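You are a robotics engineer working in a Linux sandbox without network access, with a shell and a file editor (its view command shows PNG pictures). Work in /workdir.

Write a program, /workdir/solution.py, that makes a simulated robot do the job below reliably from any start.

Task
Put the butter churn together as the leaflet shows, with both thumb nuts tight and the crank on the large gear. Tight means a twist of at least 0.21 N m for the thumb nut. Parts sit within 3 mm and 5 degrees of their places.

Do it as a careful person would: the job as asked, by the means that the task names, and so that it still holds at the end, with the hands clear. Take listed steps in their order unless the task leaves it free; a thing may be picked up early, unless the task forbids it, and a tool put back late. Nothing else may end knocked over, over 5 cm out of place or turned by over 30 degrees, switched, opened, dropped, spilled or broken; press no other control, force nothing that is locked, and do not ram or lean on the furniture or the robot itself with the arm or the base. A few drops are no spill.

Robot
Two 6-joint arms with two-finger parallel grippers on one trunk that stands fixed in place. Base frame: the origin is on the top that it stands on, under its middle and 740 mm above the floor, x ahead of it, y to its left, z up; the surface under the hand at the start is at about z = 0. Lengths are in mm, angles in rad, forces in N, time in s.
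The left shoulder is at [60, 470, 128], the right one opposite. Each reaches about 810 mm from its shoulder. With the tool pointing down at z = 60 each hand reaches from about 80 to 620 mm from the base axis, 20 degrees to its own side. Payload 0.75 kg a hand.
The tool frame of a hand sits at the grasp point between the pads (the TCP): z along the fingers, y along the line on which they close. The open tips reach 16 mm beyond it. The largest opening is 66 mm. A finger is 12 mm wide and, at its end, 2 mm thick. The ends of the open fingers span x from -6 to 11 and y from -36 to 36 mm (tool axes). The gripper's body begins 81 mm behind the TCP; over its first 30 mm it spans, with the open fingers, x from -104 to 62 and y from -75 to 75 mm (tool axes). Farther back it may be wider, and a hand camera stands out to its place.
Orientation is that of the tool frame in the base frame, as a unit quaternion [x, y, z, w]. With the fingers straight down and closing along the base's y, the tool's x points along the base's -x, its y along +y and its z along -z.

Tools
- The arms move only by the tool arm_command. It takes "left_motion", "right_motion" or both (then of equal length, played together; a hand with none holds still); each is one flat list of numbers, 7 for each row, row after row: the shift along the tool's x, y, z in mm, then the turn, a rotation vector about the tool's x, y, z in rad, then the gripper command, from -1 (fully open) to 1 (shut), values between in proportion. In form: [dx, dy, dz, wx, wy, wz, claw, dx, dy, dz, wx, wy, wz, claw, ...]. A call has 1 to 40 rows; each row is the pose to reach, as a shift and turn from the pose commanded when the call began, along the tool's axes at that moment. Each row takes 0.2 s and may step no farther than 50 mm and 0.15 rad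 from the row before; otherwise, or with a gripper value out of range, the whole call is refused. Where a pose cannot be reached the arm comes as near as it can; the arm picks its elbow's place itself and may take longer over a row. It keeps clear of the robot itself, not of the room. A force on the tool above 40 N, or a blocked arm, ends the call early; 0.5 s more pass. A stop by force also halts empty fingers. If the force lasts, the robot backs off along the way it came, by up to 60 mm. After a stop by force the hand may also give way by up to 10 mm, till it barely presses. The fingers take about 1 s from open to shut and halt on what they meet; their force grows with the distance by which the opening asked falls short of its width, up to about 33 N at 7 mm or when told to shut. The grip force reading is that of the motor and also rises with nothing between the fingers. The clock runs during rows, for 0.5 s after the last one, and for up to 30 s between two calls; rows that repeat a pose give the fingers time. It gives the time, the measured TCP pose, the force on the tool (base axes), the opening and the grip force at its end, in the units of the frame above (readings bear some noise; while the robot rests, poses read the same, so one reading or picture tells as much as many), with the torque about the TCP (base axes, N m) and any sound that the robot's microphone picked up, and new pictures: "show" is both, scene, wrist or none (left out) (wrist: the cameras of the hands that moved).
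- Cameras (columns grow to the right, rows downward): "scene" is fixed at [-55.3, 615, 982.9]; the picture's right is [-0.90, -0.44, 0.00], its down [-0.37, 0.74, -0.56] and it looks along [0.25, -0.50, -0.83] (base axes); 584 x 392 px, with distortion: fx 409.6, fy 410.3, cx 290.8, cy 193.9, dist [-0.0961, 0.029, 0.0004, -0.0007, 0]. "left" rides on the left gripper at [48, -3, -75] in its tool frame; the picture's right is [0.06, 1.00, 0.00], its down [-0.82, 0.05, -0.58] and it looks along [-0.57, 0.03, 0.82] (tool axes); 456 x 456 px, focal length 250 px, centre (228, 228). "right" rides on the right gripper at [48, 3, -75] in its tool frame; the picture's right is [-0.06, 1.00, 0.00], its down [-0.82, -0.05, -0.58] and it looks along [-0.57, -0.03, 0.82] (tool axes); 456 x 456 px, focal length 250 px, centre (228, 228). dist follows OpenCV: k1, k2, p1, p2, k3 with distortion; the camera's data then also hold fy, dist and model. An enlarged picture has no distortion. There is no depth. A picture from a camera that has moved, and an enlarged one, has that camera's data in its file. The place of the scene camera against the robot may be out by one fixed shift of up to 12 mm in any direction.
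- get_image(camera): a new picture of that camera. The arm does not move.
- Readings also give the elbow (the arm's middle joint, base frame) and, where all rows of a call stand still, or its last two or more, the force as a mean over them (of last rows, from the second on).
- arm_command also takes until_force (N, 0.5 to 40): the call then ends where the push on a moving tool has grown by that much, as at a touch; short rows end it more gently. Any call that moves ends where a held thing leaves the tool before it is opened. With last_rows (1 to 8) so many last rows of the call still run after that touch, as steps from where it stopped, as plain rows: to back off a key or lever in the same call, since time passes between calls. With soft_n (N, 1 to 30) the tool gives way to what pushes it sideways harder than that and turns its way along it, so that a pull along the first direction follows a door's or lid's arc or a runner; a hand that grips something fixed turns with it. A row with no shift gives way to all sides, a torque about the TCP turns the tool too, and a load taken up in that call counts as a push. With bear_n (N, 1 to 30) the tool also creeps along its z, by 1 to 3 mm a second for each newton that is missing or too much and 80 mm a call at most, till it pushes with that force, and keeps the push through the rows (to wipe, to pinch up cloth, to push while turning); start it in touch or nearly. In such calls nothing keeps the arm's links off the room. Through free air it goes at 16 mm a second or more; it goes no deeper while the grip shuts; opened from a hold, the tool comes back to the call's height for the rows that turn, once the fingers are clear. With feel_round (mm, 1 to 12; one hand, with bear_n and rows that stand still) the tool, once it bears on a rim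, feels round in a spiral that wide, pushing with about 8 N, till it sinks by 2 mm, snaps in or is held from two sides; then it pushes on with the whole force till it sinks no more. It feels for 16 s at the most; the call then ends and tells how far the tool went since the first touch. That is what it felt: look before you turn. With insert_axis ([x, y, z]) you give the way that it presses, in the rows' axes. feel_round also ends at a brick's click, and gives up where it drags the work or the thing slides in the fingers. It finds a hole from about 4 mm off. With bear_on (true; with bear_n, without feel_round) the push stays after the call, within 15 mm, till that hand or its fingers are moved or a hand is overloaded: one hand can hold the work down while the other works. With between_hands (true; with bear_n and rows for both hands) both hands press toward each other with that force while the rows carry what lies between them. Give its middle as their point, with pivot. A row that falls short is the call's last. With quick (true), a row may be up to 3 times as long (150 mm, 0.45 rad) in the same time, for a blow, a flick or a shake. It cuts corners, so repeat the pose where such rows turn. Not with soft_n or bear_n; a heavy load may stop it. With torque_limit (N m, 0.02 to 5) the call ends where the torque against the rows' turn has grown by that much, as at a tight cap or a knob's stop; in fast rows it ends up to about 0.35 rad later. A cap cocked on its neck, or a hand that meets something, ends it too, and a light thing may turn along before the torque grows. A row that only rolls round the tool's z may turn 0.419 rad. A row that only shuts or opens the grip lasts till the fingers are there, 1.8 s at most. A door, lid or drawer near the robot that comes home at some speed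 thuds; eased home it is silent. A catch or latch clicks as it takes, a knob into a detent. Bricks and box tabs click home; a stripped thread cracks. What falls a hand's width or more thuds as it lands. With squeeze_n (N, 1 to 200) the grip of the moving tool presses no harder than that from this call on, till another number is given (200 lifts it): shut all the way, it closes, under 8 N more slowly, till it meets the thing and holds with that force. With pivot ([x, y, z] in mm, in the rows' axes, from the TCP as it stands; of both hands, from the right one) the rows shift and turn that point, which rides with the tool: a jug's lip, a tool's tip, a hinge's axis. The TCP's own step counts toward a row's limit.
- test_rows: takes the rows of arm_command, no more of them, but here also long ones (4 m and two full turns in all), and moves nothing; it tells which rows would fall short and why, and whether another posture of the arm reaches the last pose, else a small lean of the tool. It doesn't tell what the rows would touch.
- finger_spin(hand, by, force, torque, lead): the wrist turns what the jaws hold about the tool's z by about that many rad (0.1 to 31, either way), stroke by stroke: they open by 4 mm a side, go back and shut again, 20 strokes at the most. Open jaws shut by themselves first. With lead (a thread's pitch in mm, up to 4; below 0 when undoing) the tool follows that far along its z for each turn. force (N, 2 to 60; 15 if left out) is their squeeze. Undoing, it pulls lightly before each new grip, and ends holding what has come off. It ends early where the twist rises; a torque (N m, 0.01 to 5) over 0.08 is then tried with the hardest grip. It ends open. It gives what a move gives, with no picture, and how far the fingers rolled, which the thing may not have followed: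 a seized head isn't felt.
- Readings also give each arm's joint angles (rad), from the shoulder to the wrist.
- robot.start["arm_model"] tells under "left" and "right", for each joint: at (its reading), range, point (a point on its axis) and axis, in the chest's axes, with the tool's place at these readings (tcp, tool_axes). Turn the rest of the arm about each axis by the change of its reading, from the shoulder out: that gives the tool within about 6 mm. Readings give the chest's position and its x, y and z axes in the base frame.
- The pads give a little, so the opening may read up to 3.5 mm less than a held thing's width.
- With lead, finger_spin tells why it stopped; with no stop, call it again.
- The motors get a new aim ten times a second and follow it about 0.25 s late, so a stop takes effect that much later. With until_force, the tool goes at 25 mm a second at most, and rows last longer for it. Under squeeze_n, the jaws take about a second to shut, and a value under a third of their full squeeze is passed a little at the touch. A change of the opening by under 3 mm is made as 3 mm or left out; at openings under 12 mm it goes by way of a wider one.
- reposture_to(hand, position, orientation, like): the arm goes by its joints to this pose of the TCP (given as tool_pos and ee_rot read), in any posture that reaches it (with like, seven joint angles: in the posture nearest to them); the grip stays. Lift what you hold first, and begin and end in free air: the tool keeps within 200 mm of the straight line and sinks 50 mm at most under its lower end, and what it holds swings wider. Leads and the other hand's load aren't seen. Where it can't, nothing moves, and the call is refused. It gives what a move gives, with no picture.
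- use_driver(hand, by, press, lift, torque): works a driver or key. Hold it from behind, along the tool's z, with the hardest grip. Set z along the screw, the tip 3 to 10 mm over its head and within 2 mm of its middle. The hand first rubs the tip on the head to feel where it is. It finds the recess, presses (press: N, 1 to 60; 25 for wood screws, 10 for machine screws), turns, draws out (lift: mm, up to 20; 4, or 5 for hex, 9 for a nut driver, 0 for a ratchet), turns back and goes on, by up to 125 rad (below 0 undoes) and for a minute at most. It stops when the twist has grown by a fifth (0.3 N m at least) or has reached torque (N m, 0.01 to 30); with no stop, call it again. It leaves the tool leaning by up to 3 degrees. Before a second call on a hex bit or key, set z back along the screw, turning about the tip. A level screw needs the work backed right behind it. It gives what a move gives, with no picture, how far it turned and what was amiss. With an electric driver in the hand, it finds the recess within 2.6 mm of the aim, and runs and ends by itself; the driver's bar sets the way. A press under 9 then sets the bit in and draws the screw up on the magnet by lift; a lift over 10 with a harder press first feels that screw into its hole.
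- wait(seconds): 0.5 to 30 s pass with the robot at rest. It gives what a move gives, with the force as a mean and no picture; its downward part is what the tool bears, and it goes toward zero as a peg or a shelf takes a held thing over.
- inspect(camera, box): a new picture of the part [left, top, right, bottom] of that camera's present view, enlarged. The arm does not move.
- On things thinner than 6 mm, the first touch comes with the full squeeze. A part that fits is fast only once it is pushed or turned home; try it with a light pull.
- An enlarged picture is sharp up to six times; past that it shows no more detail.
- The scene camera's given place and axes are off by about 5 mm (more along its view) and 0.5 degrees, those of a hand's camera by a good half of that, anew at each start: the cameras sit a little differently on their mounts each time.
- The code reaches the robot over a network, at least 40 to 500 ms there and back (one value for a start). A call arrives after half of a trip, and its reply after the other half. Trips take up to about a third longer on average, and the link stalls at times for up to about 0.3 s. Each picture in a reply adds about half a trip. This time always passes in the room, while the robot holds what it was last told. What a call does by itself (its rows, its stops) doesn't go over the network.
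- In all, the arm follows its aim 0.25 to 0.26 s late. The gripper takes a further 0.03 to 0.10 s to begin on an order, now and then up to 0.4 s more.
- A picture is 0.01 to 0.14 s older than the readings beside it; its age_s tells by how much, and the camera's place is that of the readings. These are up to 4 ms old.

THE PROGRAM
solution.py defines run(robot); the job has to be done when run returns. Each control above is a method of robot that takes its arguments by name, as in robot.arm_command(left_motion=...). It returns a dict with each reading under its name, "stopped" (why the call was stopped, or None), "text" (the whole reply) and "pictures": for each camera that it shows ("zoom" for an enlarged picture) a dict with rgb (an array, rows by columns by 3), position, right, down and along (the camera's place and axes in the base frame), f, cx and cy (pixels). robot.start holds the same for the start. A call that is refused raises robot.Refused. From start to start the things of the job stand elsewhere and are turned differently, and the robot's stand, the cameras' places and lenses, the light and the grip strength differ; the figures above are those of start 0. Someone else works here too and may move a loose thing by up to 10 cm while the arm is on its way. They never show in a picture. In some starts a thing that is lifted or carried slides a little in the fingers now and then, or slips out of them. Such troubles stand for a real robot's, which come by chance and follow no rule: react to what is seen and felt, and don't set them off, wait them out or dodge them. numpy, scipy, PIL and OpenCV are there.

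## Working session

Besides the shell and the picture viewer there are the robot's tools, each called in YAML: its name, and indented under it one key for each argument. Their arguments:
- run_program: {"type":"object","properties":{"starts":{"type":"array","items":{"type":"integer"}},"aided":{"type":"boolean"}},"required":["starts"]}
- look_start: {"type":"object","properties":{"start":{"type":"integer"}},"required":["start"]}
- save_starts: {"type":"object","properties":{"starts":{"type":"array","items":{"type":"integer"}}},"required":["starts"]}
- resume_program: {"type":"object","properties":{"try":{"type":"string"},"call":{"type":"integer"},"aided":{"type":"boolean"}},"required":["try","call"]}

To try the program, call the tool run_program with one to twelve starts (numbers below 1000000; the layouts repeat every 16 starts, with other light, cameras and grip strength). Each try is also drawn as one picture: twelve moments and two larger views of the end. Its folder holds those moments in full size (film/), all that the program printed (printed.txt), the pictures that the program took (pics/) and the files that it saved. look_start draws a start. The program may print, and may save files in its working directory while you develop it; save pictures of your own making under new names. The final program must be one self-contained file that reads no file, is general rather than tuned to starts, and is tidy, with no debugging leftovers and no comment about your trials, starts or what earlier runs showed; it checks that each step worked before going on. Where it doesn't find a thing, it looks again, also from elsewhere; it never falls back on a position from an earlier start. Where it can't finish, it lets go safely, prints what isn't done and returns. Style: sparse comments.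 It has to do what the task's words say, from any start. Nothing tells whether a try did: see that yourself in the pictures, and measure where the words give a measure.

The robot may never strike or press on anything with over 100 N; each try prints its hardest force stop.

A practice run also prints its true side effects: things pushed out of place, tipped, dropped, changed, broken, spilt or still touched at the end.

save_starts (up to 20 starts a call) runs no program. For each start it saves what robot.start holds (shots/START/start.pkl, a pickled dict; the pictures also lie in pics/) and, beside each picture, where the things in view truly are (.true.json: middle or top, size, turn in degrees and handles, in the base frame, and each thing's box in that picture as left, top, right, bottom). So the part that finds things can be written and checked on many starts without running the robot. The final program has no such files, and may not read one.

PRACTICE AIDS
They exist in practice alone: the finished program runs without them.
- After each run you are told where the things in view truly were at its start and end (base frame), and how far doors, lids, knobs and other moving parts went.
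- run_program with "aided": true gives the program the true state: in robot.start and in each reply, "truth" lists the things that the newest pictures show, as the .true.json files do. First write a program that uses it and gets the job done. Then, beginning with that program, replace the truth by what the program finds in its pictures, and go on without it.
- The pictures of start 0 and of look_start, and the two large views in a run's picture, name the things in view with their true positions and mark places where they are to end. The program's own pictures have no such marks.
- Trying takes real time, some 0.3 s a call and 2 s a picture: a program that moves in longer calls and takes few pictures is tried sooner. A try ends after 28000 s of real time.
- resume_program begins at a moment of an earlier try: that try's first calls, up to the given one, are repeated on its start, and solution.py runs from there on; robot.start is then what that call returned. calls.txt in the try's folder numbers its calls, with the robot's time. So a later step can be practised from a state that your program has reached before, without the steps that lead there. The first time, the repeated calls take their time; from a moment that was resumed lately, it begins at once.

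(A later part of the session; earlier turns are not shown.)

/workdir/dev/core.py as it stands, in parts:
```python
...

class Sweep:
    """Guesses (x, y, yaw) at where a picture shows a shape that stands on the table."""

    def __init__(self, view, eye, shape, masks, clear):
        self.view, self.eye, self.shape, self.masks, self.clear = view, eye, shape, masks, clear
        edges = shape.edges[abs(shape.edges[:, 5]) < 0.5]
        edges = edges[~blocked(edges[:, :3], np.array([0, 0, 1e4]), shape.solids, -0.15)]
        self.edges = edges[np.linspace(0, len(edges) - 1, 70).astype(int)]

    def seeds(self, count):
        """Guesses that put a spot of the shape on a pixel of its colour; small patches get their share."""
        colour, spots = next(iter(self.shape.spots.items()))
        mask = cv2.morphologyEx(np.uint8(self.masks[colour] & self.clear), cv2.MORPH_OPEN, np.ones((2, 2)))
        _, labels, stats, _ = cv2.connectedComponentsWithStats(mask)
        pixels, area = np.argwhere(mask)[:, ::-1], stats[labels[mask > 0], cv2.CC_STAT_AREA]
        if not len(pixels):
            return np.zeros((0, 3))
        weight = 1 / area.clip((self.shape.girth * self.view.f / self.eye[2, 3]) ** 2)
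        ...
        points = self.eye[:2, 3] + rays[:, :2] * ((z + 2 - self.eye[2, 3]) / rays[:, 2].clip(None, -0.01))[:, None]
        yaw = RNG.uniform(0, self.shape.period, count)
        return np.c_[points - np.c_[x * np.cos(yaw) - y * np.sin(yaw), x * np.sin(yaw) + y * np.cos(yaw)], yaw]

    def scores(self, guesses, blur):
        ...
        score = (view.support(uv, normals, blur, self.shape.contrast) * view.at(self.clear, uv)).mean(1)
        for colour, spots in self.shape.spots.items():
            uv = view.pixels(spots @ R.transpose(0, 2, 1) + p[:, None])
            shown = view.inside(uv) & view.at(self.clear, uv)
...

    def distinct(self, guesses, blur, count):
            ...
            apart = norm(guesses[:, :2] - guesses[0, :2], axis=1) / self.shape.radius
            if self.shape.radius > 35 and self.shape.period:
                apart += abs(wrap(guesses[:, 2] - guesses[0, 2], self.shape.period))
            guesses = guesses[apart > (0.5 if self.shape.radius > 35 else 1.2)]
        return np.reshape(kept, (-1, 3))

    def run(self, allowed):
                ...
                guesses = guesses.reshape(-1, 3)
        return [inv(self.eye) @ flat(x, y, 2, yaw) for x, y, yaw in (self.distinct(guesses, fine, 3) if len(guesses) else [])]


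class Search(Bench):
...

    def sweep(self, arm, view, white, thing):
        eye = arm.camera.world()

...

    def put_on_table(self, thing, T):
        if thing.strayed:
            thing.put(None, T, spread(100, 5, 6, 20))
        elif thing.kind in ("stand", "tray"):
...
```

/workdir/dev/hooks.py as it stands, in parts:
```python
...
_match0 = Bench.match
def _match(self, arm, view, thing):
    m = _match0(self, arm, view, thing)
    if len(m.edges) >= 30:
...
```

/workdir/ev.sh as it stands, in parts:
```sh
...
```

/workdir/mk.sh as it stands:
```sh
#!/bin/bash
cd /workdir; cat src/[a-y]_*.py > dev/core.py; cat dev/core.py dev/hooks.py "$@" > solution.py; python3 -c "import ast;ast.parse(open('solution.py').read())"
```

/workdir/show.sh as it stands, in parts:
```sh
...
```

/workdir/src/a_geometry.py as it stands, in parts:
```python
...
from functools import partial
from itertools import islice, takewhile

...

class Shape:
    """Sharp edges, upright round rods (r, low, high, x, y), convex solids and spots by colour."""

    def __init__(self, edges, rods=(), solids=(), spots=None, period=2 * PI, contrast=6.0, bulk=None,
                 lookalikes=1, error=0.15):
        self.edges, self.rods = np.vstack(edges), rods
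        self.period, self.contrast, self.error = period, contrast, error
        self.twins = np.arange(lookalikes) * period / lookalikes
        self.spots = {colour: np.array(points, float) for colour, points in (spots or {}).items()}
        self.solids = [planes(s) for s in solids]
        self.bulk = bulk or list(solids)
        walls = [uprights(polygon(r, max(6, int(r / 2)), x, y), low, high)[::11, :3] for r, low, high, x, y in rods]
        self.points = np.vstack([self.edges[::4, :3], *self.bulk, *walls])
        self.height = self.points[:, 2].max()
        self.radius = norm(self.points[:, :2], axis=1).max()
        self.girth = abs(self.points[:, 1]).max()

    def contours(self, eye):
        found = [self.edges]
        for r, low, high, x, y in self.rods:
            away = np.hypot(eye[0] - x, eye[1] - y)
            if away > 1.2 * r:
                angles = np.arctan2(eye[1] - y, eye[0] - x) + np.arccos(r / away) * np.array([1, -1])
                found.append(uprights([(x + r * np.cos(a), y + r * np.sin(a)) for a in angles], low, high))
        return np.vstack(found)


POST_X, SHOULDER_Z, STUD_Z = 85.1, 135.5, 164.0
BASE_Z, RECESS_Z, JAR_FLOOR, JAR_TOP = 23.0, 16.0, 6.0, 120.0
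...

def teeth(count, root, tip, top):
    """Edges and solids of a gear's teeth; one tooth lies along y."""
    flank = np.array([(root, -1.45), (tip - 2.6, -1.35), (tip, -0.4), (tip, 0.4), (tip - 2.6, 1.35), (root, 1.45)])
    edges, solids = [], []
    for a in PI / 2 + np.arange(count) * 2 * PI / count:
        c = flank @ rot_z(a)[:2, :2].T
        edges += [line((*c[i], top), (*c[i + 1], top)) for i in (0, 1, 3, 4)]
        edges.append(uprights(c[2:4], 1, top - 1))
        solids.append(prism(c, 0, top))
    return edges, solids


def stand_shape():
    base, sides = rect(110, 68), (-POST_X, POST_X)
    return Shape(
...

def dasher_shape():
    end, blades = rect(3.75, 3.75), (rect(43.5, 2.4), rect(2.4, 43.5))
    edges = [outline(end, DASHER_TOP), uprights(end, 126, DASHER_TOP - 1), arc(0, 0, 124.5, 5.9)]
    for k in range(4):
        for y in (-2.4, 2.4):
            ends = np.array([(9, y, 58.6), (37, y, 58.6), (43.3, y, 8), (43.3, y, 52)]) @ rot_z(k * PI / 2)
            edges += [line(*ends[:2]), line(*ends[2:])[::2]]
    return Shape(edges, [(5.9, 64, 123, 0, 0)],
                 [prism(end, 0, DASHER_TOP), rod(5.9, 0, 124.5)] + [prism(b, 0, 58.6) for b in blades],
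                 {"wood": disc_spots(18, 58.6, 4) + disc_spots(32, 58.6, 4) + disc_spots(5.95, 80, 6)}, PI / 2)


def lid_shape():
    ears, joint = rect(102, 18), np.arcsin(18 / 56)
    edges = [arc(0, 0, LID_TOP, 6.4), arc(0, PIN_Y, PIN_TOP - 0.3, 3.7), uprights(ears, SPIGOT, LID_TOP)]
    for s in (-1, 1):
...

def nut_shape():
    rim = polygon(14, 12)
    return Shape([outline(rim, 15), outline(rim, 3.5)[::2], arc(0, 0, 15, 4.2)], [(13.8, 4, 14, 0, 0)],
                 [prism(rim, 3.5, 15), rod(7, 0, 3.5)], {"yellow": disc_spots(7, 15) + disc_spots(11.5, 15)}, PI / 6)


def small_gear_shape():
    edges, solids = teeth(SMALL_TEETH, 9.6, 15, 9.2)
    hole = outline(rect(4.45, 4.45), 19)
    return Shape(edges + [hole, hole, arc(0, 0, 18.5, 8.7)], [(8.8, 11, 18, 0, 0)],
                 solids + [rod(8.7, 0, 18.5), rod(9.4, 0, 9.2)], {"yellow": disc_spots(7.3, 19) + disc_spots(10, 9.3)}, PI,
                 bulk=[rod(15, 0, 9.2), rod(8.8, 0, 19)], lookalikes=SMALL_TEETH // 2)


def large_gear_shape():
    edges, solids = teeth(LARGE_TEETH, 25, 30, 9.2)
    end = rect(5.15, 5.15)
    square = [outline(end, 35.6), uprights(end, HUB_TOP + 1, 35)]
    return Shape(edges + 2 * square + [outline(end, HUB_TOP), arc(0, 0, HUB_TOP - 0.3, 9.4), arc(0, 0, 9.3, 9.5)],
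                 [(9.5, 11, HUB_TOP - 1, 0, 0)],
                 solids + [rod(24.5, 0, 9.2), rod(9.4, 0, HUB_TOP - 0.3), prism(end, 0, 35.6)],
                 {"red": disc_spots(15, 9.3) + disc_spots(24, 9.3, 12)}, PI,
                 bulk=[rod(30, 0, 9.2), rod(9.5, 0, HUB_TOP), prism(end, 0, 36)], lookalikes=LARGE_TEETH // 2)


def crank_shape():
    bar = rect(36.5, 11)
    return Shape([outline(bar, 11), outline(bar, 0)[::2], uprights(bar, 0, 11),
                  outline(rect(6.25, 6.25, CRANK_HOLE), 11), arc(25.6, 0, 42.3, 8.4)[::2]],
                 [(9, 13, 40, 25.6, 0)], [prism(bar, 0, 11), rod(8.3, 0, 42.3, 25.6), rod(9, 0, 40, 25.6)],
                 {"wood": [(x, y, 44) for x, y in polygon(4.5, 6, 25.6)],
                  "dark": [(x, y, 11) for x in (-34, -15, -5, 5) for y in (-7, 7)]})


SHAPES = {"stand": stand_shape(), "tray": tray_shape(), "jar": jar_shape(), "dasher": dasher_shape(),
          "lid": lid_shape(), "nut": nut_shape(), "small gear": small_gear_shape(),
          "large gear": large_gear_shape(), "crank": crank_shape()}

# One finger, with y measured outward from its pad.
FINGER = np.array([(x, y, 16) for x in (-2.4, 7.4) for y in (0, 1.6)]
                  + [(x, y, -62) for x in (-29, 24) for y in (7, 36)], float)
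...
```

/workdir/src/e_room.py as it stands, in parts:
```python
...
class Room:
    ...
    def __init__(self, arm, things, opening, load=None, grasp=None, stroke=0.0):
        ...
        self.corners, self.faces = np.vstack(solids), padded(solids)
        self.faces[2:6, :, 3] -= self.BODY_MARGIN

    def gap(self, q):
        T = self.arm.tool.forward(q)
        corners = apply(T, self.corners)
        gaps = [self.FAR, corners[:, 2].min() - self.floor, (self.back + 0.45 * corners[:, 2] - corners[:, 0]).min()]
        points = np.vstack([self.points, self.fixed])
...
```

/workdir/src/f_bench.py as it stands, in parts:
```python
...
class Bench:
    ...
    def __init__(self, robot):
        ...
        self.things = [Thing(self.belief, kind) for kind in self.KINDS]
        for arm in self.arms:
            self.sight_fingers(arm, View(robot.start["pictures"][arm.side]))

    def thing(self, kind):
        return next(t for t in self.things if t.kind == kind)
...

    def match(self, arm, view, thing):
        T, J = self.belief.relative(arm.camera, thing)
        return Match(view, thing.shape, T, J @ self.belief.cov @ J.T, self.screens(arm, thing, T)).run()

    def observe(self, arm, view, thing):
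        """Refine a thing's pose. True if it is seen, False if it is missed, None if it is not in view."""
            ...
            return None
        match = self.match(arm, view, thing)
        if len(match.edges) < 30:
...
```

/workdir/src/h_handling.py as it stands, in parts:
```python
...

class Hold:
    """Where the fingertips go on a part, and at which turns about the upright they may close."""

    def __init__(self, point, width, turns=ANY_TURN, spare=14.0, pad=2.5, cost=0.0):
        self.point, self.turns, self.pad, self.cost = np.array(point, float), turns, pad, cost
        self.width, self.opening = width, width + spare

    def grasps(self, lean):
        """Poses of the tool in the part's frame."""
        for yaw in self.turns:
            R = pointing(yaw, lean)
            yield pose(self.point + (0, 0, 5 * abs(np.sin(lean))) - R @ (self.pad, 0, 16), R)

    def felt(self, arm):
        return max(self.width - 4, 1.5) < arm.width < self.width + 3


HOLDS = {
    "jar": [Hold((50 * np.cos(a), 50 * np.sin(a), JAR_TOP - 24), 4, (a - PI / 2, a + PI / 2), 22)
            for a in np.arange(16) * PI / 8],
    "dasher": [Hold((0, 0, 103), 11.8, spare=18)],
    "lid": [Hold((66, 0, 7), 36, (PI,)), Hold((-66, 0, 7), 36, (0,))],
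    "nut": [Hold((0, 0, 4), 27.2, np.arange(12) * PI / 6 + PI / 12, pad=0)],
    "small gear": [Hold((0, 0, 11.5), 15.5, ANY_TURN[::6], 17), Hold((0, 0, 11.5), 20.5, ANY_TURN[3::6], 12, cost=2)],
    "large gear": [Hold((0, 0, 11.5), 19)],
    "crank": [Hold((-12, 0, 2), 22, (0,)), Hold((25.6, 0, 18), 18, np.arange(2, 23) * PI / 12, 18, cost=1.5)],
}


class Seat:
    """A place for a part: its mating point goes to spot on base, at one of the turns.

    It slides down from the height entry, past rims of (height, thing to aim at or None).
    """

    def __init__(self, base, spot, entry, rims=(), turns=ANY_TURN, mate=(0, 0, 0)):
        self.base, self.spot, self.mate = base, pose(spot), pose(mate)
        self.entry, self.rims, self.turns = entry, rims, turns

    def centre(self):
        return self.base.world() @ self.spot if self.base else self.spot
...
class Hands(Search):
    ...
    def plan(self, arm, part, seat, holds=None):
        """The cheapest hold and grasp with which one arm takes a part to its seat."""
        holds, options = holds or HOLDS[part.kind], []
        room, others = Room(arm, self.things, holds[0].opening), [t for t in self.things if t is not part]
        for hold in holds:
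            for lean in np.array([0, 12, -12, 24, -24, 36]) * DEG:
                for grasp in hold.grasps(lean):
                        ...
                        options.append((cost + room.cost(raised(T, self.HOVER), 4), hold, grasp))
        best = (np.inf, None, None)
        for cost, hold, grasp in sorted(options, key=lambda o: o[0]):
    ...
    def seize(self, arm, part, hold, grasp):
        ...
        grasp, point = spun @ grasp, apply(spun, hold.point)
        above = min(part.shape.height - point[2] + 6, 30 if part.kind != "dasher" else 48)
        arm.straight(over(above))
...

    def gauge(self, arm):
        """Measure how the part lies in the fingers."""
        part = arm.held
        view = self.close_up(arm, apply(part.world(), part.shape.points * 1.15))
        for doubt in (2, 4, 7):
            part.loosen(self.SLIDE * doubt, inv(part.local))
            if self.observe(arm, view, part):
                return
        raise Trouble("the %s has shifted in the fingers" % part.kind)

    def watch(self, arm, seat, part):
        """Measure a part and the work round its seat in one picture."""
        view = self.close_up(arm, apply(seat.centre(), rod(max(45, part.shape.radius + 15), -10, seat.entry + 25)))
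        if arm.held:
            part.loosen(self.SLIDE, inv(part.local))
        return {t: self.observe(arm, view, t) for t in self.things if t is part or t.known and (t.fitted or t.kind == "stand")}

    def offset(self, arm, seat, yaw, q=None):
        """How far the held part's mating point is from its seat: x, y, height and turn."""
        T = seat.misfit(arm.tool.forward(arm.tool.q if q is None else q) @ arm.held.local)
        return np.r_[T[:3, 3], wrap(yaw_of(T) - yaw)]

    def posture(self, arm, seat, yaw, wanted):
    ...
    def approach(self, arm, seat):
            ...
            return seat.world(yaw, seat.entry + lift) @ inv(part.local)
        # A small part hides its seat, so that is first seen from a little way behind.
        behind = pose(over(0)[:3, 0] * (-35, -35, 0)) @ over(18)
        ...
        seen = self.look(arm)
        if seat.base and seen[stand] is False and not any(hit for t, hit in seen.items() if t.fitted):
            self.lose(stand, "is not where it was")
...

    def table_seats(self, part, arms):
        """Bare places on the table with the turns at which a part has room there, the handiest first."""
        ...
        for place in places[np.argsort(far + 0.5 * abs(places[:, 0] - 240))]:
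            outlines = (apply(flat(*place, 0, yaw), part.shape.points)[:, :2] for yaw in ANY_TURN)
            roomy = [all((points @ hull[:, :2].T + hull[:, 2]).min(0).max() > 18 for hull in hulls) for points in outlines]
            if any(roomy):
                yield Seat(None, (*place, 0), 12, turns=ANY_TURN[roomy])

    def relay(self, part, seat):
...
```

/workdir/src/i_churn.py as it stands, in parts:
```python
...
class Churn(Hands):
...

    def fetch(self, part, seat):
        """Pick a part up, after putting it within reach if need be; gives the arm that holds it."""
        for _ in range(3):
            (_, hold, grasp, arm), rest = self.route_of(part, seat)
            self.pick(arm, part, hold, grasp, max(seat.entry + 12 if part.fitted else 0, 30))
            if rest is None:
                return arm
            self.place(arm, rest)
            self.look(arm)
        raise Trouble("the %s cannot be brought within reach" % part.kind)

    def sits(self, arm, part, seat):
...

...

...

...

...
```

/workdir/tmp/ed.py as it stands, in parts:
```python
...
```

View /workdir/tmp/m.png

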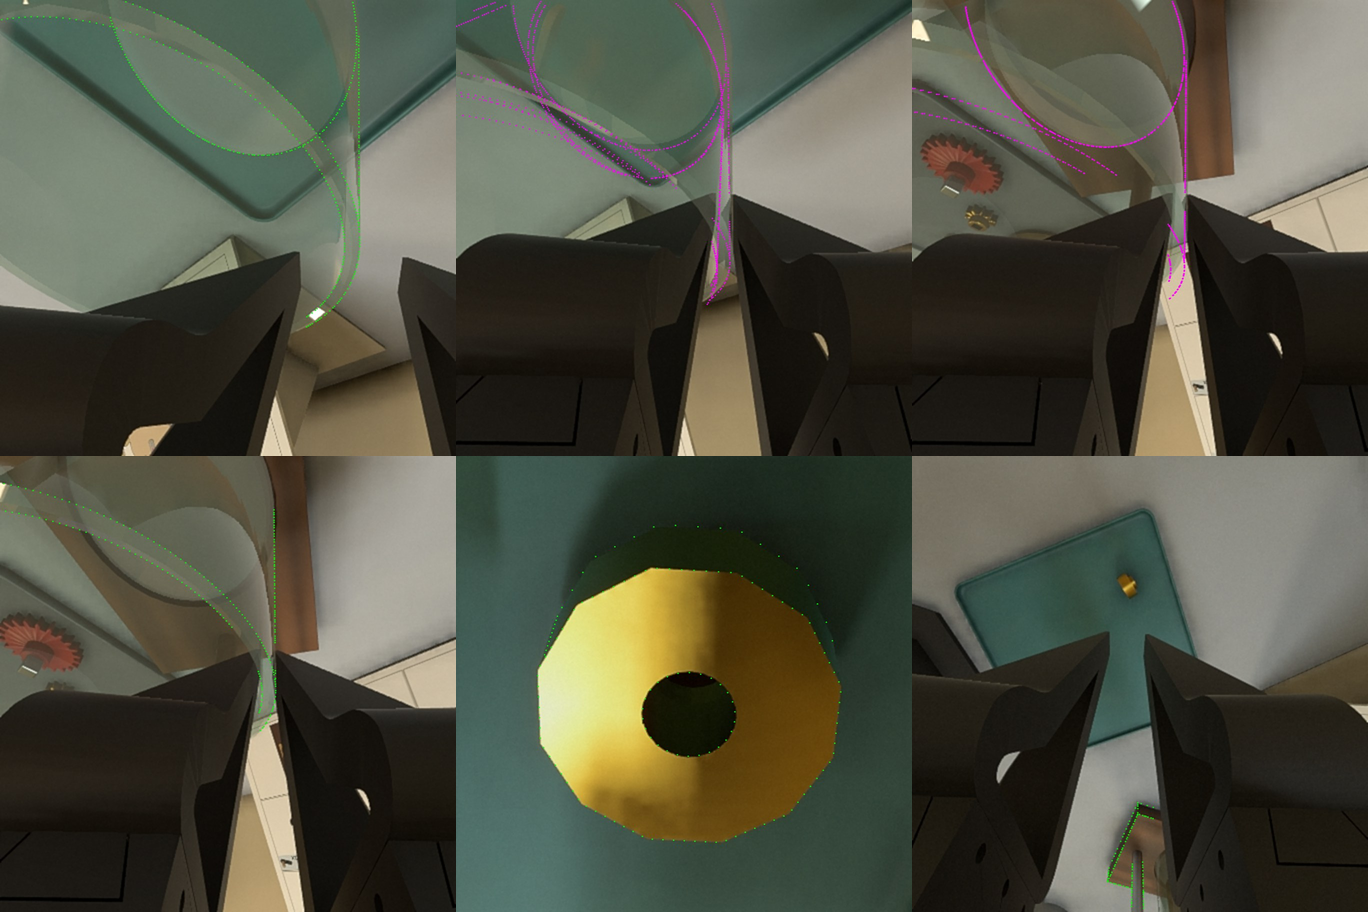

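```bash
cd /workdir && cp -r src tmp/src_027 && cat > tmp/e.py <<'EOF'
exec(open('/workdir/tmp/ed.py').read())
G = 'src/a_geometry.py'
between(G, 'class Shape:', '        for r, low, high, x, y in self.rods:', '''class Shape:
    """Sharp edges, upright round rods (r, low, high, x, y), convex solids and spots by colour.

    under holds the edges that show only from low down; lies the (tilt, spin) at which it rests when it has tipped over.
    """

    def __init__(self, edges, rods=(), solids=(), spots=None, period=2 * PI, contrast=6.0, bulk=None,
                 lookalikes=1, error=0.15, under=(), lies=()):
        self.edges, self.rods, self.under = np.vstack(edges), rods, list(under)
        self.period, self.contrast, self.error = period, contrast, error
        self.twins = np.arange(lookalikes) * period / lookalikes
        self.spots = {colour: np.array(points, float) for colour, points in (spots or {}).items()}
        self.solids = [planes(s) for s in solids]
        self.bulk = bulk or list(solids)
        walls = [uprights(polygon(r, max(6, int(r / 2)), x, y), low, high)[::11, :3] for r, low, high, x, y in rods]
        self.points = np.vstack([self.edges[::4, :3], *self.bulk, *walls])
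        self.height = self.points[:, 2].max()
        self.radius = norm(self.points[:, :2], axis=1).max()
        self.girth = abs(self.points[:, 1]).max()
        self.lies = [np.eye(4)] + [self.resting(rot_y(tilt * DEG) @ rot_z(spin * DEG)) for tilt, spin in lies]

    def resting(self, R):
        """The pose with rotation R in which the shape rests on the origin."""
        return pose(-np.r_[R[:2, 2] * self.height / 2, (self.points @ R[2]).min()], R)

    def contours(self, eye):
        found = [self.edges] + (self.under if eye[2] < 0.5 * np.hypot(eye[0], eye[1]) else [])
''')
between(G, 'def teeth(', 'def stand_shape', '''def teeth(count, root, tip, top):
    """Edges, edges underneath and solids of a gear's teeth; one tooth lies along y."""
    flank = np.array([(root, -1.45), (tip - 2.6, -1.35), (tip, -0.4), (tip, 0.4), (tip - 2.6, 1.35), (root, 1.45)])
    edges, under, solids = [], [], []
    for a in PI / 2 + np.arange(count) * 2 * PI / count:
        c = flank @ rot_z(a)[:2, :2].T
        edges += [line((*c[i], top), (*c[i + 1], top)) for i in (0, 1, 3, 4)]
        under += [line((*c[i], 0), (*c[i + 1], 0)) for i in (0, 1, 3, 4)]
        edges.append(uprights(c[2:4], 1, top - 1))
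        solids.append(prism(c, 0, top))
    return edges, under, solids


''')
between(G, 'def dasher_shape', 'def lid_shape', '''def dasher_shape():
    end, blades = rect(3.75, 3.75), (rect(43.5, 2.4), rect(2.4, 43.5))
    edges, under = [outline(end, DASHER_TOP), uprights(end, 126, DASHER_TOP - 1), arc(0, 0, 124.5, 5.9)], []
    for k in range(4):
        for y in (-2.4, 2.4):
            ends = np.array([(9, y, 58.6), (37, y, 58.6), (43.3, y, 8), (43.3, y, 52)]) @ rot_z(k * PI / 2)
            edges += [line(*ends[:2]), line(*ends[2:])[::2]]
            under += [line(*ends[:2] * (1, 1, 0)), line(*ends[2:])[1::2]]
    return Shape(edges, [(5.9, 64, 123, 0, 0)],
                 [prism(end, 0, DASHER_TOP), rod(5.9, 0, 124.5)] + [prism(b, 0, 58.6) for b in blades],
                 {"wood": disc_spots(18, 58.6, 4) + disc_spots(32, 58.6, 4) + disc_spots(5.95, 80, 6)}, PI / 2,
                 under=under, lies=[(107, 45)])


''')
between(G, 'def nut_shape', 'SHAPES = ', '''def nut_shape():
    rim = polygon(14, 12)
    under = [outline(rim, 3.5)[1::2], arc(0, 0, 0, 7), arc(0, 0, 0, 4.2), uprights(rim, 4, 14.5)[::2]]
    return Shape([outline(rim, 15), outline(rim, 3.5)[::2], arc(0, 0, 15, 4.2)], [(13.8, 4, 14, 0, 0)],
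                 [prism(rim, 3.5, 15), rod(7, 0, 3.5)], {"yellow": disc_spots(7, 15) + disc_spots(11.5, 15)}, PI / 6,
                 under=under, lies=[(90, 7.5), (180, 0)])


def small_gear_shape():
    edges, under, solids = teeth(SMALL_TEETH, 9.6, 15, 9.2)
    hole = outline(rect(4.45, 4.45), 19)
    return Shape(edges + [hole, hole, arc(0, 0, 18.5, 8.7)], [(8.8, 11, 18, 0, 0)],
                 solids + [rod(8.7, 0, 18.5), rod(9.4, 0, 9.2)], {"yellow": disc_spots(7.3, 19) + disc_spots(10, 9.3)}, PI,
                 bulk=[rod(15, 0, 9.2), rod(8.8, 0, 19)], lookalikes=SMALL_TEETH // 2,
                 under=under + 2 * [outline(rect(4.45, 4.45), 0)], lies=[(90, 0), (122, 0), (180, 0)])


def large_gear_shape():
    edges, under, solids = teeth(LARGE_TEETH, 25, 30, 9.2)
    end = rect(5.15, 5.15)
    square = [outline(end, 35.6), uprights(end, HUB_TOP + 1, 35)]
    return Shape(edges + 2 * square + [outline(end, HUB_TOP), arc(0, 0, HUB_TOP - 0.3, 9.4), arc(0, 0, 9.3, 9.5)],
                 [(9.5, 11, HUB_TOP - 1, 0, 0)],
                 solids + [rod(24.5, 0, 9.2), rod(9.4, 0, HUB_TOP - 0.3), prism(end, 0, 35.6)],
                 {"red": disc_spots(15, 9.3) + disc_spots(24, 9.3, 12)}, PI,
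                 bulk=[rod(30, 0, 9.2), rod(9.5, 0, HUB_TOP), prism(end, 0, 36)], lookalikes=LARGE_TEETH // 2,
                 under=under + 2 * [arc(0, 0, 0, 4.5)], lies=[(90, 0), (132, 0)])


def crank_shape():
    bar, hole = rect(36.5, 11), rect(6.25, 6.25, CRANK_HOLE)
    return Shape([outline(bar, 11), outline(bar, 0)[::2], uprights(bar, 0, 11),
                  outline(hole, 11), arc(25.6, 0, 42.3, 8.4)[::2]],
                 [(9, 13, 40, 25.6, 0)], [prism(bar, 0, 11), rod(8.3, 0, 42.3, 25.6), rod(9, 0, 40, 25.6)],
                 {"wood": [(x, y, 42) for x, y in polygon(4.5, 6, 25.6)],
                  "dark": [(x, y, 11) for x in (-34, -15, -5, 5) for y in (-7, 7)]},
                 under=[outline(bar, 0)[1::2], outline(hole, 0)], lies=[(92, 90), (92, -90), (92, 0), (149, 180)])


''')
sub(G, '(x, y, 42) for x, y in polygon(4.5, 6, 25.6)', '(x, y, 44) for x, y in polygon(4.5, 6, 25.6)')

S = 'src/g_search.py'
between(S, 'class Sweep:', '        mask = cv2.morphologyEx', '''class Sweep:
    """Guesses (x, y, yaw) at where a picture shows a shape that rests on the table in one of its lies."""

    def __init__(self, view, eye, shape, lie, masks, clear):
        self.view, self.eye, self.shape, self.lie, self.masks, self.clear = view, eye, shape, lie, masks, clear
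        above, tipped = apply(inv(lie), (0, 0, 1e4)), tilt_of(lie) > 0
        edges = shape.contours(above)
        edges = edges[(abs(edges[:, 3:] @ lie[2, :3]) < 0.5 + 0.3 * tipped) & ~blocked(edges[:, :3], above, shape.solids, -0.15)]
        edges = edges[np.linspace(0, len(edges) - 1, 70).astype(int)]
        self.edges = np.c_[apply(lie, edges[:, :3]), edges[:, 3:] @ lie[:3, :3].T]
        self.spots = {colour: apply(lie, spots * (1, 1, 1 - 0.35 * tipped)) for colour, spots in shape.spots.items()}
        self.period = 2 * PI if tipped else shape.period

    def seeds(self, count):
        """Guesses that put a spot of the shape on a pixel of its colour; small patches get their share."""
        colour, spots = next(iter(self.spots.items()))
''')
sub(S, 'RNG.uniform(0, self.shape.period, count)', 'RNG.uniform(0, self.period, count)')
sub(S, 'for colour, spots in self.shape.spots.items():\n            uv', 'for colour, spots in self.spots.items():\n            uv')
sub(S, '''            if self.shape.radius > 35 and self.shape.period:
                apart += abs(wrap(guesses[:, 2] - guesses[0, 2], self.shape.period))
''', '''            if self.shape.radius > 35 and self.period or self.period > PI:
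                apart += abs(wrap(guesses[:, 2] - guesses[0, 2], self.period))
''')
sub(S, '''return [inv(self.eye) @ flat(x, y, 2, yaw) for x, y, yaw in (self.distinct(guesses, fine, 3) if len(guesses) else [])]''',
 '''guesses = self.distinct(guesses, fine, 3) if len(guesses) else []
        return [inv(self.eye) @ flat(x, y, 2, yaw) @ self.lie for x, y, yaw in guesses]''')
between(S, '    def sweep(self', '    def put_on_table', '''    def sweep(self, arm, view, white, thing, count=3):
        eye, masks, clear = arm.camera.world(), view.colours(white), self.unscreened(arm, view, thing)

        def allowed(places):
            return self.vacant(thing, places) & (norm(places - eye[:2, 3], axis=1) < 120 + eye[2, 3])
        return [T for lie in thing.shape.lies[:None if thing.strayed else 1]
                for T in Sweep(view, eye, thing.shape, lie, masks, clear).run(allowed)[:count]]

    def trial(self, arm, view, thing, T, slack, tries=500, askew=False):
        """A match that starts from pose T in the camera's frame, pinned to its line of sight."""
        world = arm.camera.world() @ T
        level = pose(thing.shape.edges[:, :3].mean(0), world[:3, :3].T)
        J = adjoint(inv(world @ level)) @ arm.camera.jacobian()
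        cov = J @ self.belief.cov @ J.T + np.diag((spread(40, 8, 6, 30) if askew else spread(40, 2.5, 0.5, 30)) ** 2)
        sight = inv(T @ level)[:3, 3]
        pinned = np.diag(np.r_[np.zeros(5), (thing.shape.radius / slack / 1.5) ** 2])
        pinned[:3, :3] = (np.eye(3) - np.outer(sight, sight) / (sight @ sight)) / slack ** 2
        cov = adjoint(level) @ np.linalg.inv(np.linalg.inv(cov) + pinned) @ adjoint(level).T
        return Match(view, thing.shape, T, cov, self.screens(arm, thing, T)).run(tries)

    def best_twin(self, arm, view, thing, T):
        """The best match among the turns at which a thing looks much the same."""
        trials = [self.trial(arm, view, thing, T @ flat(0, 0, 0, yaw), 0.6, 200) for yaw in thing.shape.twins]
        return max(trials, key=lambda match: match.quality + match.crown)

    def examine(self, arm, zoom, thing, guesses):
        """The best match in an enlarged picture; a thing that has strayed may lie askew."""
        matches = sorted((self.trial(arm, zoom, thing, T, 1.5, 1500) for T in guesses), key=lambda m: -m.quality)
        found = []
        for match in matches[:4 if thing.strayed else 1]:
            for _ in range(2 if thing.strayed and match.quality > 0.3 else 0):
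                twin = self.best_twin(arm, zoom, thing, match.T)
                match = max(twin, self.trial(arm, zoom, thing, twin.T, 1.5, 4000, True), key=lambda m: m.quality)
            found.append(self.best_twin(arm, zoom, thing, match.T) if match.quality > 0.5 else match)
        return max(found, key=lambda m: m.quality)

    def spot(self, arm, view, thing):
        """Look for a thing anywhere in a picture, and make sure of it in an enlarged one."""
        shape, white, tried = thing.shape, view.white(), []
        small, roughs = shape.radius < 40, []
        for T in self.sweep(arm, view, white, thing):
            turned = 0 if thing.strayed else yaw_of(thing.local) - yaw_of(arm.camera.world() @ T)
            roughs.append(self.trial(arm, view, thing, T @ flat(0, 0, 0, turned - wrap(turned, shape.period or 1)), 2.5))
        for rough in sorted(roughs, key=lambda m: -m.quality):
            points = apply(arm.camera.world() @ rough.T, shape.points)
            middle = points.mean(0)
            if rough.shown() < 0.62 or rough.quality < (0.3 if small else 0.65) or any(norm(middle - p) < 20 for p in tried):
                continue
            tried.append(middle)
            zoom = self.close_up(arm, middle + (points - middle) * (1.3 if thing.strayed else 1))
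            match = self.examine(arm, zoom, thing, [rough.T] + (self.sweep(arm, zoom, white, thing, 2) if small else []))
            if match.quality > {"tray": 0.8, "large gear": 0.6}.get(thing.kind, 0.7) and match.shown() > 0.62:
                self.put_on_table(thing, arm.camera.world() @ match.T)
                self.belief.update(arm.camera, thing, match.seen, match.information)
                return True
        return False

''')
sub(S, "thing.put(None, T, spread(100, 5, 6, 20))", "thing.put(None, T, np.zeros(6))\n            thing.loosen(spread(100, 8, 10, 20), pose(R=T[:3, :3].T))")
EOF
python3 tmp/e.py && ./mk.sh dev/main.py && python3 - <<'EOF'
exec(open('/workdir/dev/core.py').read())
for k, s in SHAPES.items():
    for lie in s.lies[1:]:
        p = apply(lie, s.points); low = p[p[:, 2] < 0.8]
        print(k, round(tilt_of(lie) / DEG), 'contact x', low[:, 0].min().round(), low[:, 0].max().round(), 'top', p[:, 2].max().round())
EOF
```

```text
dasher 107 contact x -23.0 68.0 top 79.0
nut 90 contact x -4.0 8.0 top 28.0
nut 180 contact x -14.0 14.0 top 15.0
small gear 90 contact x -9.0 -0.0 top 30.0
small gear 122 contact x -8.0 4.0 top 30.0
small gear 180 contact x -9.0 9.0 top 19.0
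large gear 90 contact x -18.0 -9.0 top 60.0
large gear 132 contact x -27.0 10.0 top 51.0
crank 92 contact x -22.0 -11.0 top 22.0
crank 92 contact x -22.0 -11.0 top 22.0
crank 92 contact x -22.0 -11.0 top 73.0
crank 149 contact x -37.0 -35.0 top 47.0
```

```bash
cd /workdir && cat > tmp/e.py <<'EOF'
exec(open('/workdir/tmp/ed.py').read())
H = 'src/h_handling.py'
between(H, 'class Hold:', 'class Seat:', '''class Hold:
    """Where the fingertips go on a part, and at which turns about the upright they may close."""

    def __init__(self, point, width, turns=ANY_TURN, spare=14.0, pad=2.5, cost=0.0, leans=(0, 12, -12, 24, -24, 36)):
        self.point, self.turns, self.leans = np.array(point, float), turns, np.array(leans) * DEG
        self.width, self.opening, self.pad, self.cost = width, min(width + spare, Arm.WIDEST), pad, cost

    def grasps(self):
        """Poses of the tool in the part's frame, each after its cost."""
        for lean, yaw in product(self.leans, self.turns):
            R = pointing(yaw, lean)
            yield self.cost + 15 * lean ** 2, pose(self.point + (0, 0, 5 * abs(np.sin(lean))) - R @ (self.pad, 0, 16), R)

    def felt(self, arm):
        return max(self.width - 4, 1.5) < arm.width < self.width + 3


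class Pinch(Hold):
    """A hold across a part that has tipped over, with the hand leaning toward the part's top."""

    WAISTS = {"dasher": ((0, 0, 85), 11.8), "nut": ((0, 0, 9.2), 27.2), "small gear": ((0, 0, 4.6), 29),
              "large gear": ((0, 0, 4.6), 59), "crank": ((25.6, 0, 28), 20)}

    def __init__(self, part):
        T = part.world()
        self.tilt, up = tilt_of(T), np.arctan2(T[2, 1], T[2, 0])
        super().__init__(*self.WAISTS[part.kind], ANY_TURN if self.tilt > 165 * DEG else [up], leans=(0, 12, 24, 32, 38))

    def grasps(self):
        for lean, up in product(self.tilt - self.leans, self.turns):
            for R in (pointing(up, -lean), pointing(up + PI, lean)):
                yield 6 * lean, pose(self.point - R @ (self.pad, 0, 12), R)


HOLDS = {
    "jar": [Hold((50 * np.cos(a), 50 * np.sin(a), JAR_TOP - 24), 4, (a - PI / 2, a + PI / 2), 22)
            for a in np.arange(16) * PI / 8],
    "dasher": [Hold((0, 0, 103), 11.8, spare=18)],
    "lid": [Hold((66, 0, 7), 36, [PI]), Hold((-66, 0, 7), 36, [0])],
    "nut": [Hold((0, 0, 4), 27.2, ANY_TURN[1::2], pad=0)],
    "small gear": [Hold((0, 0, 11.5), 15.5, ANY_TURN[::6], 17), Hold((0, 0, 11.5), 20.5, ANY_TURN[3::6], 12, cost=2)],
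    "large gear": [Hold((0, 0, 11.5), 19)],
    "crank": [Hold((-12, 0, 2), 22, [0])],
}
# Good enough to move a part about the table, but not to fit it.
LOOSE_HOLDS = {"crank": [Hold((25.6, 0, 18), 18, ANY_TURN[2:-1], 18)]}


''')
sub('src/a_geometry.py', 'from itertools import islice, takewhile', 'from itertools import islice, product, takewhile')
sub(H, '''turns=ANY_TURN, mate=(0, 0, 0)):
        self.base, self.spot, self.mate = base, pose(spot), pose(mate)''', '''turns=ANY_TURN, mate=np.eye(4)):
        self.base, self.spot, self.mate = base, pose(spot), mate''')
sub('src/i_churn.py', "(CRANK_HOLE, 0, 0))", "flat(CRANK_HOLE, 0, 0))")
sub(H, '''        holds, options = holds or HOLDS[part.kind], []
''', '''        holds, options = holds or HOLDS[part.kind] + ([] if seat and seat.base else LOOSE_HOLDS.get(part.kind, [])), []
''')
between(H, '''            for lean in np.array([0, 12''', '        best = (np.inf, None, None)', '''            for cost, grasp in hold.grasps():
                T = part.world() @ grasp
                cost += room.cost(T) + self.whim * RNG.random()
                if cost < np.inf:
                    options.append((cost + room.cost(raised(T, self.HOVER), 4), hold, grasp))
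''')
sub(H, '''above = min(part.shape.height - point[2] + 6, 30 if part.kind != "dasher" else 48)''',
 '''above = min(part.points()[:, 2].max() - apply(over(0), (0, 0, 16))[2] + 6, 30 if part.kind != "dasher" else 48)''')
between(H, '    def gauge(self', '    def offset(self', '''    def gauge(self, arm):
        """Measure how the part lies in the fingers, where it may have slid; tells whether it was seen."""
        part = arm.held
        view = self.close_up(arm, apply(part.world(), part.shape.points * 1.15))
        for doubt in (2, 4, 7):
            part.loosen(self.SLIDE * doubt, inv(part.local))
            part.loosen(spread(0, 2 * doubt, 0, 0), pose(R=part.world()[:3, :3].T))
            if self.observe(arm, view, part, 3000):
                return True
        return False

    def watch(self, arm, seat, part):
        """Measure a part and the work round its seat in one picture."""
        view = self.close_up(arm, apply(seat.centre(), rod(max(45, part.shape.radius + 15), -10, seat.entry + 25)))
        if arm.held:
            part.loosen(self.SLIDE, inv(part.local))
        seen = {t: self.observe(arm, view, t) for t in self.things if t is part or t.known and (t.fitted or t.kind == "stand")}
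        if arm.held and seen[part] is False:
            self.gauge(arm)
        return seen

''')
between(H, '        # A small part hides its seat', '        if seat.base and seen[stand]', '''        # The part hides its seat, so that is first seen from a little way off.
        off = pose(over(0)[:3, 0] * (-35, -35, 0)) @ over(18) if part.shape.radius < 50 else over(55)
        peek = seat.base and room.cost(off, 6) < np.inf
        self.travel(arm, off if peek else over(15))
        if not self.gauge(arm) and seat.base:
            raise Trouble("the %s has shifted in the fingers" % part.kind)
        stand = self.thing("stand")
        stand.loosen(spread(2, 0, 0, 0.7))
        seen = self.look(arm)
''')
sub(H, '''    def table_seats(self, part, arms):''', '''    def table_seats(self, part, arms, lie=np.eye(4)):''')
sub(H, "apply(flat(*place, 0, yaw), part.shape.points)", "apply(flat(*place, 0, yaw) @ lie, part.shape.points)")
sub(H, "yield Seat(None, (*place, 0), 12, turns=ANY_TURN[roomy])\n", '''yield Seat(None, (*place, 0), 12, turns=ANY_TURN[roomy], mate=inv(lie))

    def set_down(self, arm):
        """Put the held part on the table, as nearly upright as the hand can lean."""
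        part, room, grasp = arm.held, self.room(arm), inv(arm.held.local)
        hand = Room(arm, [t for t in self.things if t is not part], arm.hold.opening)
        axis = np.cross((0, 0, 1), grasp[:3, 2])
        for tilt in np.arange(0, PI - tilt_of(grasp) + 0.01, 6 * DEG):
            lie = part.shape.resting(turn(axis * tilt / (norm(axis) + 1e-9)))
            for seat in islice(self.table_seats(part, [arm], lie), 20):
                seat.turns = [yaw for yaw in seat.turns if hand.cost(seat.world(yaw) @ grasp) < 3.5]
                if seat.turns and self.placing(room, grasp, seat)[0] < 5:
                    self.place(arm, seat)
                    return part.forget()
        raise Trouble("there is no room to set the %s down" % part.kind)

    def right(self, part):
        """Turn a part that has tipped over toward upright, and find it again."""
        if part.kind not in Pinch.WAISTS:
            raise Halt("the %s has tipped over" % part.kind)
        cost, hold, grasp, arm = min((self.plan(arm, part, None, [Pinch(part)]) for arm in self.arms), key=lambda p: p[0])
        if cost == np.inf:
            raise Trouble("the %s has tipped over where it cannot be taken hold of" % part.kind)
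        self.pick(arm, part, hold, grasp)
        self.set_down(arm)
        self.locate(part)
''')
R = 'src/e_room.py'
sub(R, '''        self.faces[2:6, :, 3] -= self.BODY_MARGIN
''', '''        self.faces[2:6, :, 3] -= self.BODY_MARGIN
        self.skirt = np.hstack([np.full(len(s), self.BODY_MARGIN * (2 <= k < 6)) for k, s in enumerate(solids)])
''')
sub(R, "corners[:, 2].min() - self.floor,", "(corners[:, 2] - self.skirt).min() - self.floor,")
B = 'src/f_bench.py'
sub(B, "def match(self, arm, view, thing):", "def match(self, arm, view, thing, tries):")
sub(B, "self.screens(arm, thing, T)).run()", "self.screens(arm, thing, T)).run(tries)")
sub(B, "def observe(self, arm, view, thing):", "def observe(self, arm, view, thing, tries=1200):")
sub(B, "match = self.match(arm, view, thing)", "match = self.match(arm, view, thing, tries)")
sub('dev/hooks.py', "def _match(self, arm, view, thing):\n    m = _match0(self, arm, view, thing)", "def _match(self, arm, view, thing, tries):\n    m = _match0(self, arm, view, thing, tries)")
C = 'src/i_churn.py'
between(C, '    def fetch(self', '    def sits(self', '''    def fetch(self, part, seat):
        """Pick a part up, after righting it or putting it within reach if need be; gives the arm that holds it."""
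        for _ in range(5):
            if tilt_of(part.world()) > 35 * DEG:
                self.right(part)
                continue
            (_, hold, grasp, arm), rest = self.route_of(part, seat)
            self.pick(arm, part, hold, grasp, max(seat.entry + 12 if part.fitted else 0, 30))
            if rest is None:
                return arm
            self.place(arm, rest)
            self.look(arm)
        raise Trouble("the %s cannot be brought within reach" % part.kind)

''')
between(C, '        self.find_missing()\n        seat = seat_of()', '        self.place(arm, seat)\n        return self.sits', '''        self.find_missing()
        self.empty_hands()
        self.find_missing()
        seat = seat_of()
        arm = self.fetch(part, seat)
''')
sub(C, '''    def fit(self, part, seat_of):''', '''    def empty_hands(self):
        for arm in self.arms:
            if arm.held:
                self.set_down(arm)

    def fit(self, part, seat_of):''')
between(C, '        self.recover()\n        for arm in self.arms:\n            if arm.held:\n                room', '        for arm in self.arms:\n            self.park(arm)\n        return True\n', '''        self.recover()
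        self.empty_hands()
''') if False else None
s = open('/workdir/' + C).read(); i = s.index('    def withdraw(self')
open('/workdir/' + C, 'w').write(s[:i] + '''    def withdraw(self):
        """Set down whatever is still held, and bring both hands clear."""
        self.recover()
        self.empty_hands()
        for arm in self.arms:
            self.park(arm)
        return True
''')
sub(C, "Hold((0, 0, 5), 27, spare=11, pad=0)", "Hold((0, 0, 5), 27, spare=11, pad=0, leans=[0])")
sub(C, "for grasp in hold.grasps(0)),", "for _, grasp in hold.grasps()),")
EOF
python3 tmp/e.py && ./mk.sh dev/main.py && (for n in 0 8; do python3 dev/plans.py $(seq $n $((n+7))) > tmp/pl$n.txt 2>&1 & done; wait; cat tmp/pl0.txt tmp/pl8.txt | sed 's/.*| sma/sma/')
```

```text
sma r 5 L12| lar r 6 L24| cra r 9 L24 t3
sma l 6 L24| lar l 3| craRELAY(r 140,30 c4) l 7 L12 t11
sma r 5 L12| lar r 3| cra r 7 L12 t3
sma r 7 L24| lar r 6 L24| cra r 10 L24 t16
sma r 4| lar r 3| cra r 6 L12 t9
sma r 3| lar r 3| cra r 15 L36 t11
sma r 5 L12| lar r 6 L24| cra r 8 L24 t4
smaRELAY(r 170,0 c4) l 4| lar r 6 L24| craRELAY(r 170,0 c3) l 6 t16
sma r 5 L12| lar r 5 L12| cra r 8 L24 t11
sma r 7 L24| lar r 5 L12| cra r 9 L24 t5
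sma r 6 L12| lar r 6 L24| cra r 9 L24 t11
sma r 7 L24| lar r 6 L24| cra r 11 L24 t13
sma r 5 L12| lar r 6 L24| cra r 9 L24 t4
sma r 4| lar r 3| cra r 5 t3
sma r 8 L24| lar r 6 L24| cra r 9 L24 t10
sma r 4| lar r 3| cra r 10 L24 t6
```

```bash
cd /workdir && cat > res.sh <<'EOF'
#!/bin/bash
# res.sh run checkpoint [stop] : build a resuming solution and print the call number
cd /workdir; echo "RESUME = ('$1', '$2'); STOP = '$3'" > tmp/res.py; ./mk.sh dev/main.py tmp/res.py $4; grep "CHECKPOINT $2 " runs/$1/log.txt
EOF
chmod +x res.sh; ./res.sh 027_start6 reach1 nut1
```

```text
== CHECKPOINT reach1 call 318
```

resume_program:
  try: "027_start6"
  call: 318

```text
start 6: the program ran to its end; ended at 670 s after 65 calls; force stops 0; side effects: none; picture: runs/028_start6/film.png
truly, at the start (base frame, mm): churn stand middle [283.0, 36.0, 82.0], turned 136.0 degrees; churn jar middle [356.0, 330.0, 64.0], turned -96.0 degrees; churn dasher middle [236.0, 457.0, 77.0], turned -8.0 degrees; churn lid middle [380.0, -256.0, 22.0], turned -88.0 degrees; small gear middle [292.0, -260.0, 14.0], turned 13.0 degrees; large gear middle [261.0, -171.0, 22.0], turned -115.0 degrees; churn crank middle [235.0, -312.0, 26.0], turned -88.0 degrees; thumb nut middle [403.0, 439.0, 12.0], turned 169.0 degrees; thumb nut middle [282.0, -338.0, 12.0], turned -179.0 degrees; churn leaflet middle [563.0, 30.0, 133.0], turned -90.0 degrees; napkin middle [276.0, -584.0, 18.0], its own corners [[254.0, -585.0, 1.0], [208.0, -657.0, 1.0], [303.0, -586.0, 1.0], [311.0, -460.0, 3.0]], 23% lying open; grey prep tray middle [318.0, -259.0, 6.0], turned -88.0 degrees; teal prep tray middle [307.0, 390.0, 6.0], turned -96.0 degrees
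truly, at the end (base frame, mm): churn stand middle [284.0, 28.0, 82.0], turned 133.0 degrees; churn jar middle [284.0, 27.0, 76.0], turned -126.0 degrees; churn dasher middle [284.0, 27.0, 95.0], turned -77.0 degrees; churn lid middle [283.0, 27.0, 148.0], turned -47.0 degrees; small gear middle [292.0, -260.0, 14.0], turned 13.0 degrees; large gear middle [261.0, -171.0, 22.0], turned -115.0 degrees; churn crank middle [235.0, -312.0, 26.0], turned -88.0 degrees; thumb nut middle [226.0, 90.0, 163.0], turned -137.0 degrees; thumb nut middle [342.0, -35.0, 155.0], turned -172.0 degrees; napkin middle [276.0, -584.0, 18.0], its own corners [[254.0, -585.0, 1.0], [208.0, -657.0, 1.0], [303.0, -586.0, 1.0], [311.0, -460.0, 3.0]], 23% lying open; churn leaflet middle [563.0, 30.0, 133.0], turned -90.0 degrees; teal prep tray middle [307.0, 390.0, 6.0], turned -96.0 degrees; grey prep tray middle [318.0, -258.0, 6.0], turned -88.0 degrees
```

```bash
cd /workdir && X='CHECKP\|Could not\|see . [sldj][a-z]* f\|>> ' ./ev.sh 028_start6 318 | cut -c1-130 | head -50
```

```text
  [plan] 318 left nut cost 3.2 lean 0 yaw -87
  [plan] 318 right nut cost inf
    324 see l nut f250 n101 q0.89 m0.81 [0.74 1.05 0.1 ] [-0.11  0.15 -0.13]
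    325 see l nut f1373 n148 q0.94 m0.81 [0.04 0.02 0.13] [0.08 0.21 0.2 ]
    327 see l nut f1175 n138 q0.96 m0.81 [-0.18 -0.02 -0.23] [-0.02  0.25  0.09]
  [seize] 330 w 25.1 gf 33.4 off [-0.42  0.05 -0.41  0.07 -0.01 -0.19]
  !! STOP 331 stopped in row 7 (left hand): the held thing left the tool; the commanded pose is now the measured one
  ## TROUBLE the left arm was stopped: stopped in row 7 (left hand): the held thing left the tool; the commanded pose is now the m
      338 try nut f1499 n131 q0.95 c0.82 (407.2 436.4 4.8 | -0.2 -0.2 yaw 9.9)
      338 try nut f1499 n131 q0.94 c0.82 (407.2 436.4 4.8 | -0.2 -0.2 yaw 9.9)
      338 try nut f1499 n204 q0.64 c0.48 (407.1 436.3 23.0 | 0.2 0.2 yaw 52.9)
      338 try nut f1499 n205 q0.64 c0.48 (407.1 436.3 23.0 | 0.3 0.2 yaw -54.2)
      338 twin nut q0.95 c0.82 (407.2 436.4 4.9 | -0.2 -0.3 yaw 9.9)
      338 try nut f1499 n134 q0.96 c0.82 (407.3 436.3 5.0 | -0.7 -0.0 yaw 9.8)
      338 twin nut q0.96 c0.81 (407.3 436.3 5.0 | -0.7 -0.0 yaw 9.8)
      338 try nut f1499 n134 q0.96 c0.81 (407.3 436.3 5.0 | -0.7 -0.1 yaw 9.8)
      338 twin nut q0.96 c0.81 (407.3 436.3 5.0 | -0.7 -0.1 yaw 9.8)
      338 twin nut q0.94 c0.82 (407.2 436.4 4.9 | -0.2 -0.3 yaw 9.9)
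      338 try nut f1499 n124 q1.00 c0.81 (407.9 438.0 3.5 | -2.4 -5.8 yaw 10.0)
      338 twin nut q1.00 c0.81 (407.9 438.0 3.5 | -2.4 -5.8 yaw 10.0)
      338 try nut f1499 n124 q1.00 c0.81 (407.9 438.0 3.6 | -2.5 -6.0 yaw 10.0)
      338 twin nut q1.00 c0.81 (407.9 438.0 3.6 | -2.4 -5.9 yaw 10.0)
      338 twin nut q0.65 c0.48 (407.1 436.3 23.3 | 0.4 0.3 yaw -62.1)
      338 try nut f1499 n185 q0.76 c0.76 (407.0 436.1 21.8 | 3.0 6.0 yaw -2.8)
      338 twin nut q0.75 c0.77 (407.0 436.1 21.7 | 3.2 6.0 yaw -6.2)
      338 try nut f1499 n176 q0.75 c0.77 (407.0 436.1 21.7 | 3.4 5.9 yaw -9.9)
      338 twin nut q0.75 c0.77 (407.0 436.1 21.7 | 3.4 5.9 yaw -9.9)
      338 twin nut q0.64 c0.48 (407.1 436.3 23.3 | 0.3 0.3 yaw 49.4)
      338 try nut f1499 n179 q0.75 c0.72 (407.0 436.1 21.6 | 3.3 5.9 yaw 80.8)
      338 twin nut q0.75 c0.72 (407.0 436.1 21.7 | 3.3 5.9 yaw 80.8)
      338 try nut f1499 n179 q0.75 c0.72 (407.0 436.1 21.7 | 3.4 5.9 yaw 80.8)
      338 twin nut q0.75 c0.72 (407.0 436.1 21.6 | 3.3 5.9 yaw 80.9)
  338 FOUND nut (407.9 438.0 3.6 | -2.4 -5.9 yaw 10.0)
  [plan] 338 left nut cost 3.6 lean 0 yaw -95
  [plan] 338 right nut cost inf
    342 see l nut f250 n95 q0.00 m0.00 [0. 0. 0.] [0. 0. 0.]
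    343 see l nut f1407 n140 q0.00 m0.00 [0. 0. 0.] [0. 0. 0.]
  ## TROUBLE the nut is not where it was
      349 try nut f1499 n118 q0.91 c0.91 (396.4 350.3 5.4 | 0.1 0.3 yaw 28.5)
      349 try nut f1499 n118 q0.90 c0.91 (396.4 350.3 5.4 | 0.1 0.3 yaw 28.5)
      349 try nut f1499 n194 q0.57 c0.41 (396.4 350.3 23.1 | 0.0 -0.5 yaw -135.3)
      349 try nut f1499 n190 q0.56 c0.39 (396.4 350.4 23.4 | 0.1 -0.5 yaw 136.0)
      349 twin nut q0.91 c0.91 (396.4 350.3 5.5 | 0.1 0.5 yaw 28.5)
      349 try nut f1499 n107 q1.00 c0.91 (397.1 348.8 4.6 | -2.5 5.8 yaw 28.4)
      349 twin nut q1.00 c0.91 (397.2 348.8 4.6 | -2.6 5.8 yaw 28.4)
      349 try nut f1499 n104 q1.00 c0.91 (397.2 348.8 4.6 | -2.9 5.8 yaw 28.4)
      349 twin nut q1.00 c0.91 (397.2 348.8 4.6 | -2.6 5.8 yaw 28.4)
      349 twin nut q0.90 c0.91 (396.4 350.3 5.5 | 0.1 0.5 yaw 28.4)
      349 try nut f1499 n107 q1.00 c0.91 (397.1 348.8 4.6 | -2.5 5.8 yaw 28.4)
      349 twin nut q1.00 c0.91 (397.2 348.8 4.6 | -2.6 5.8 yaw 28.4)
```

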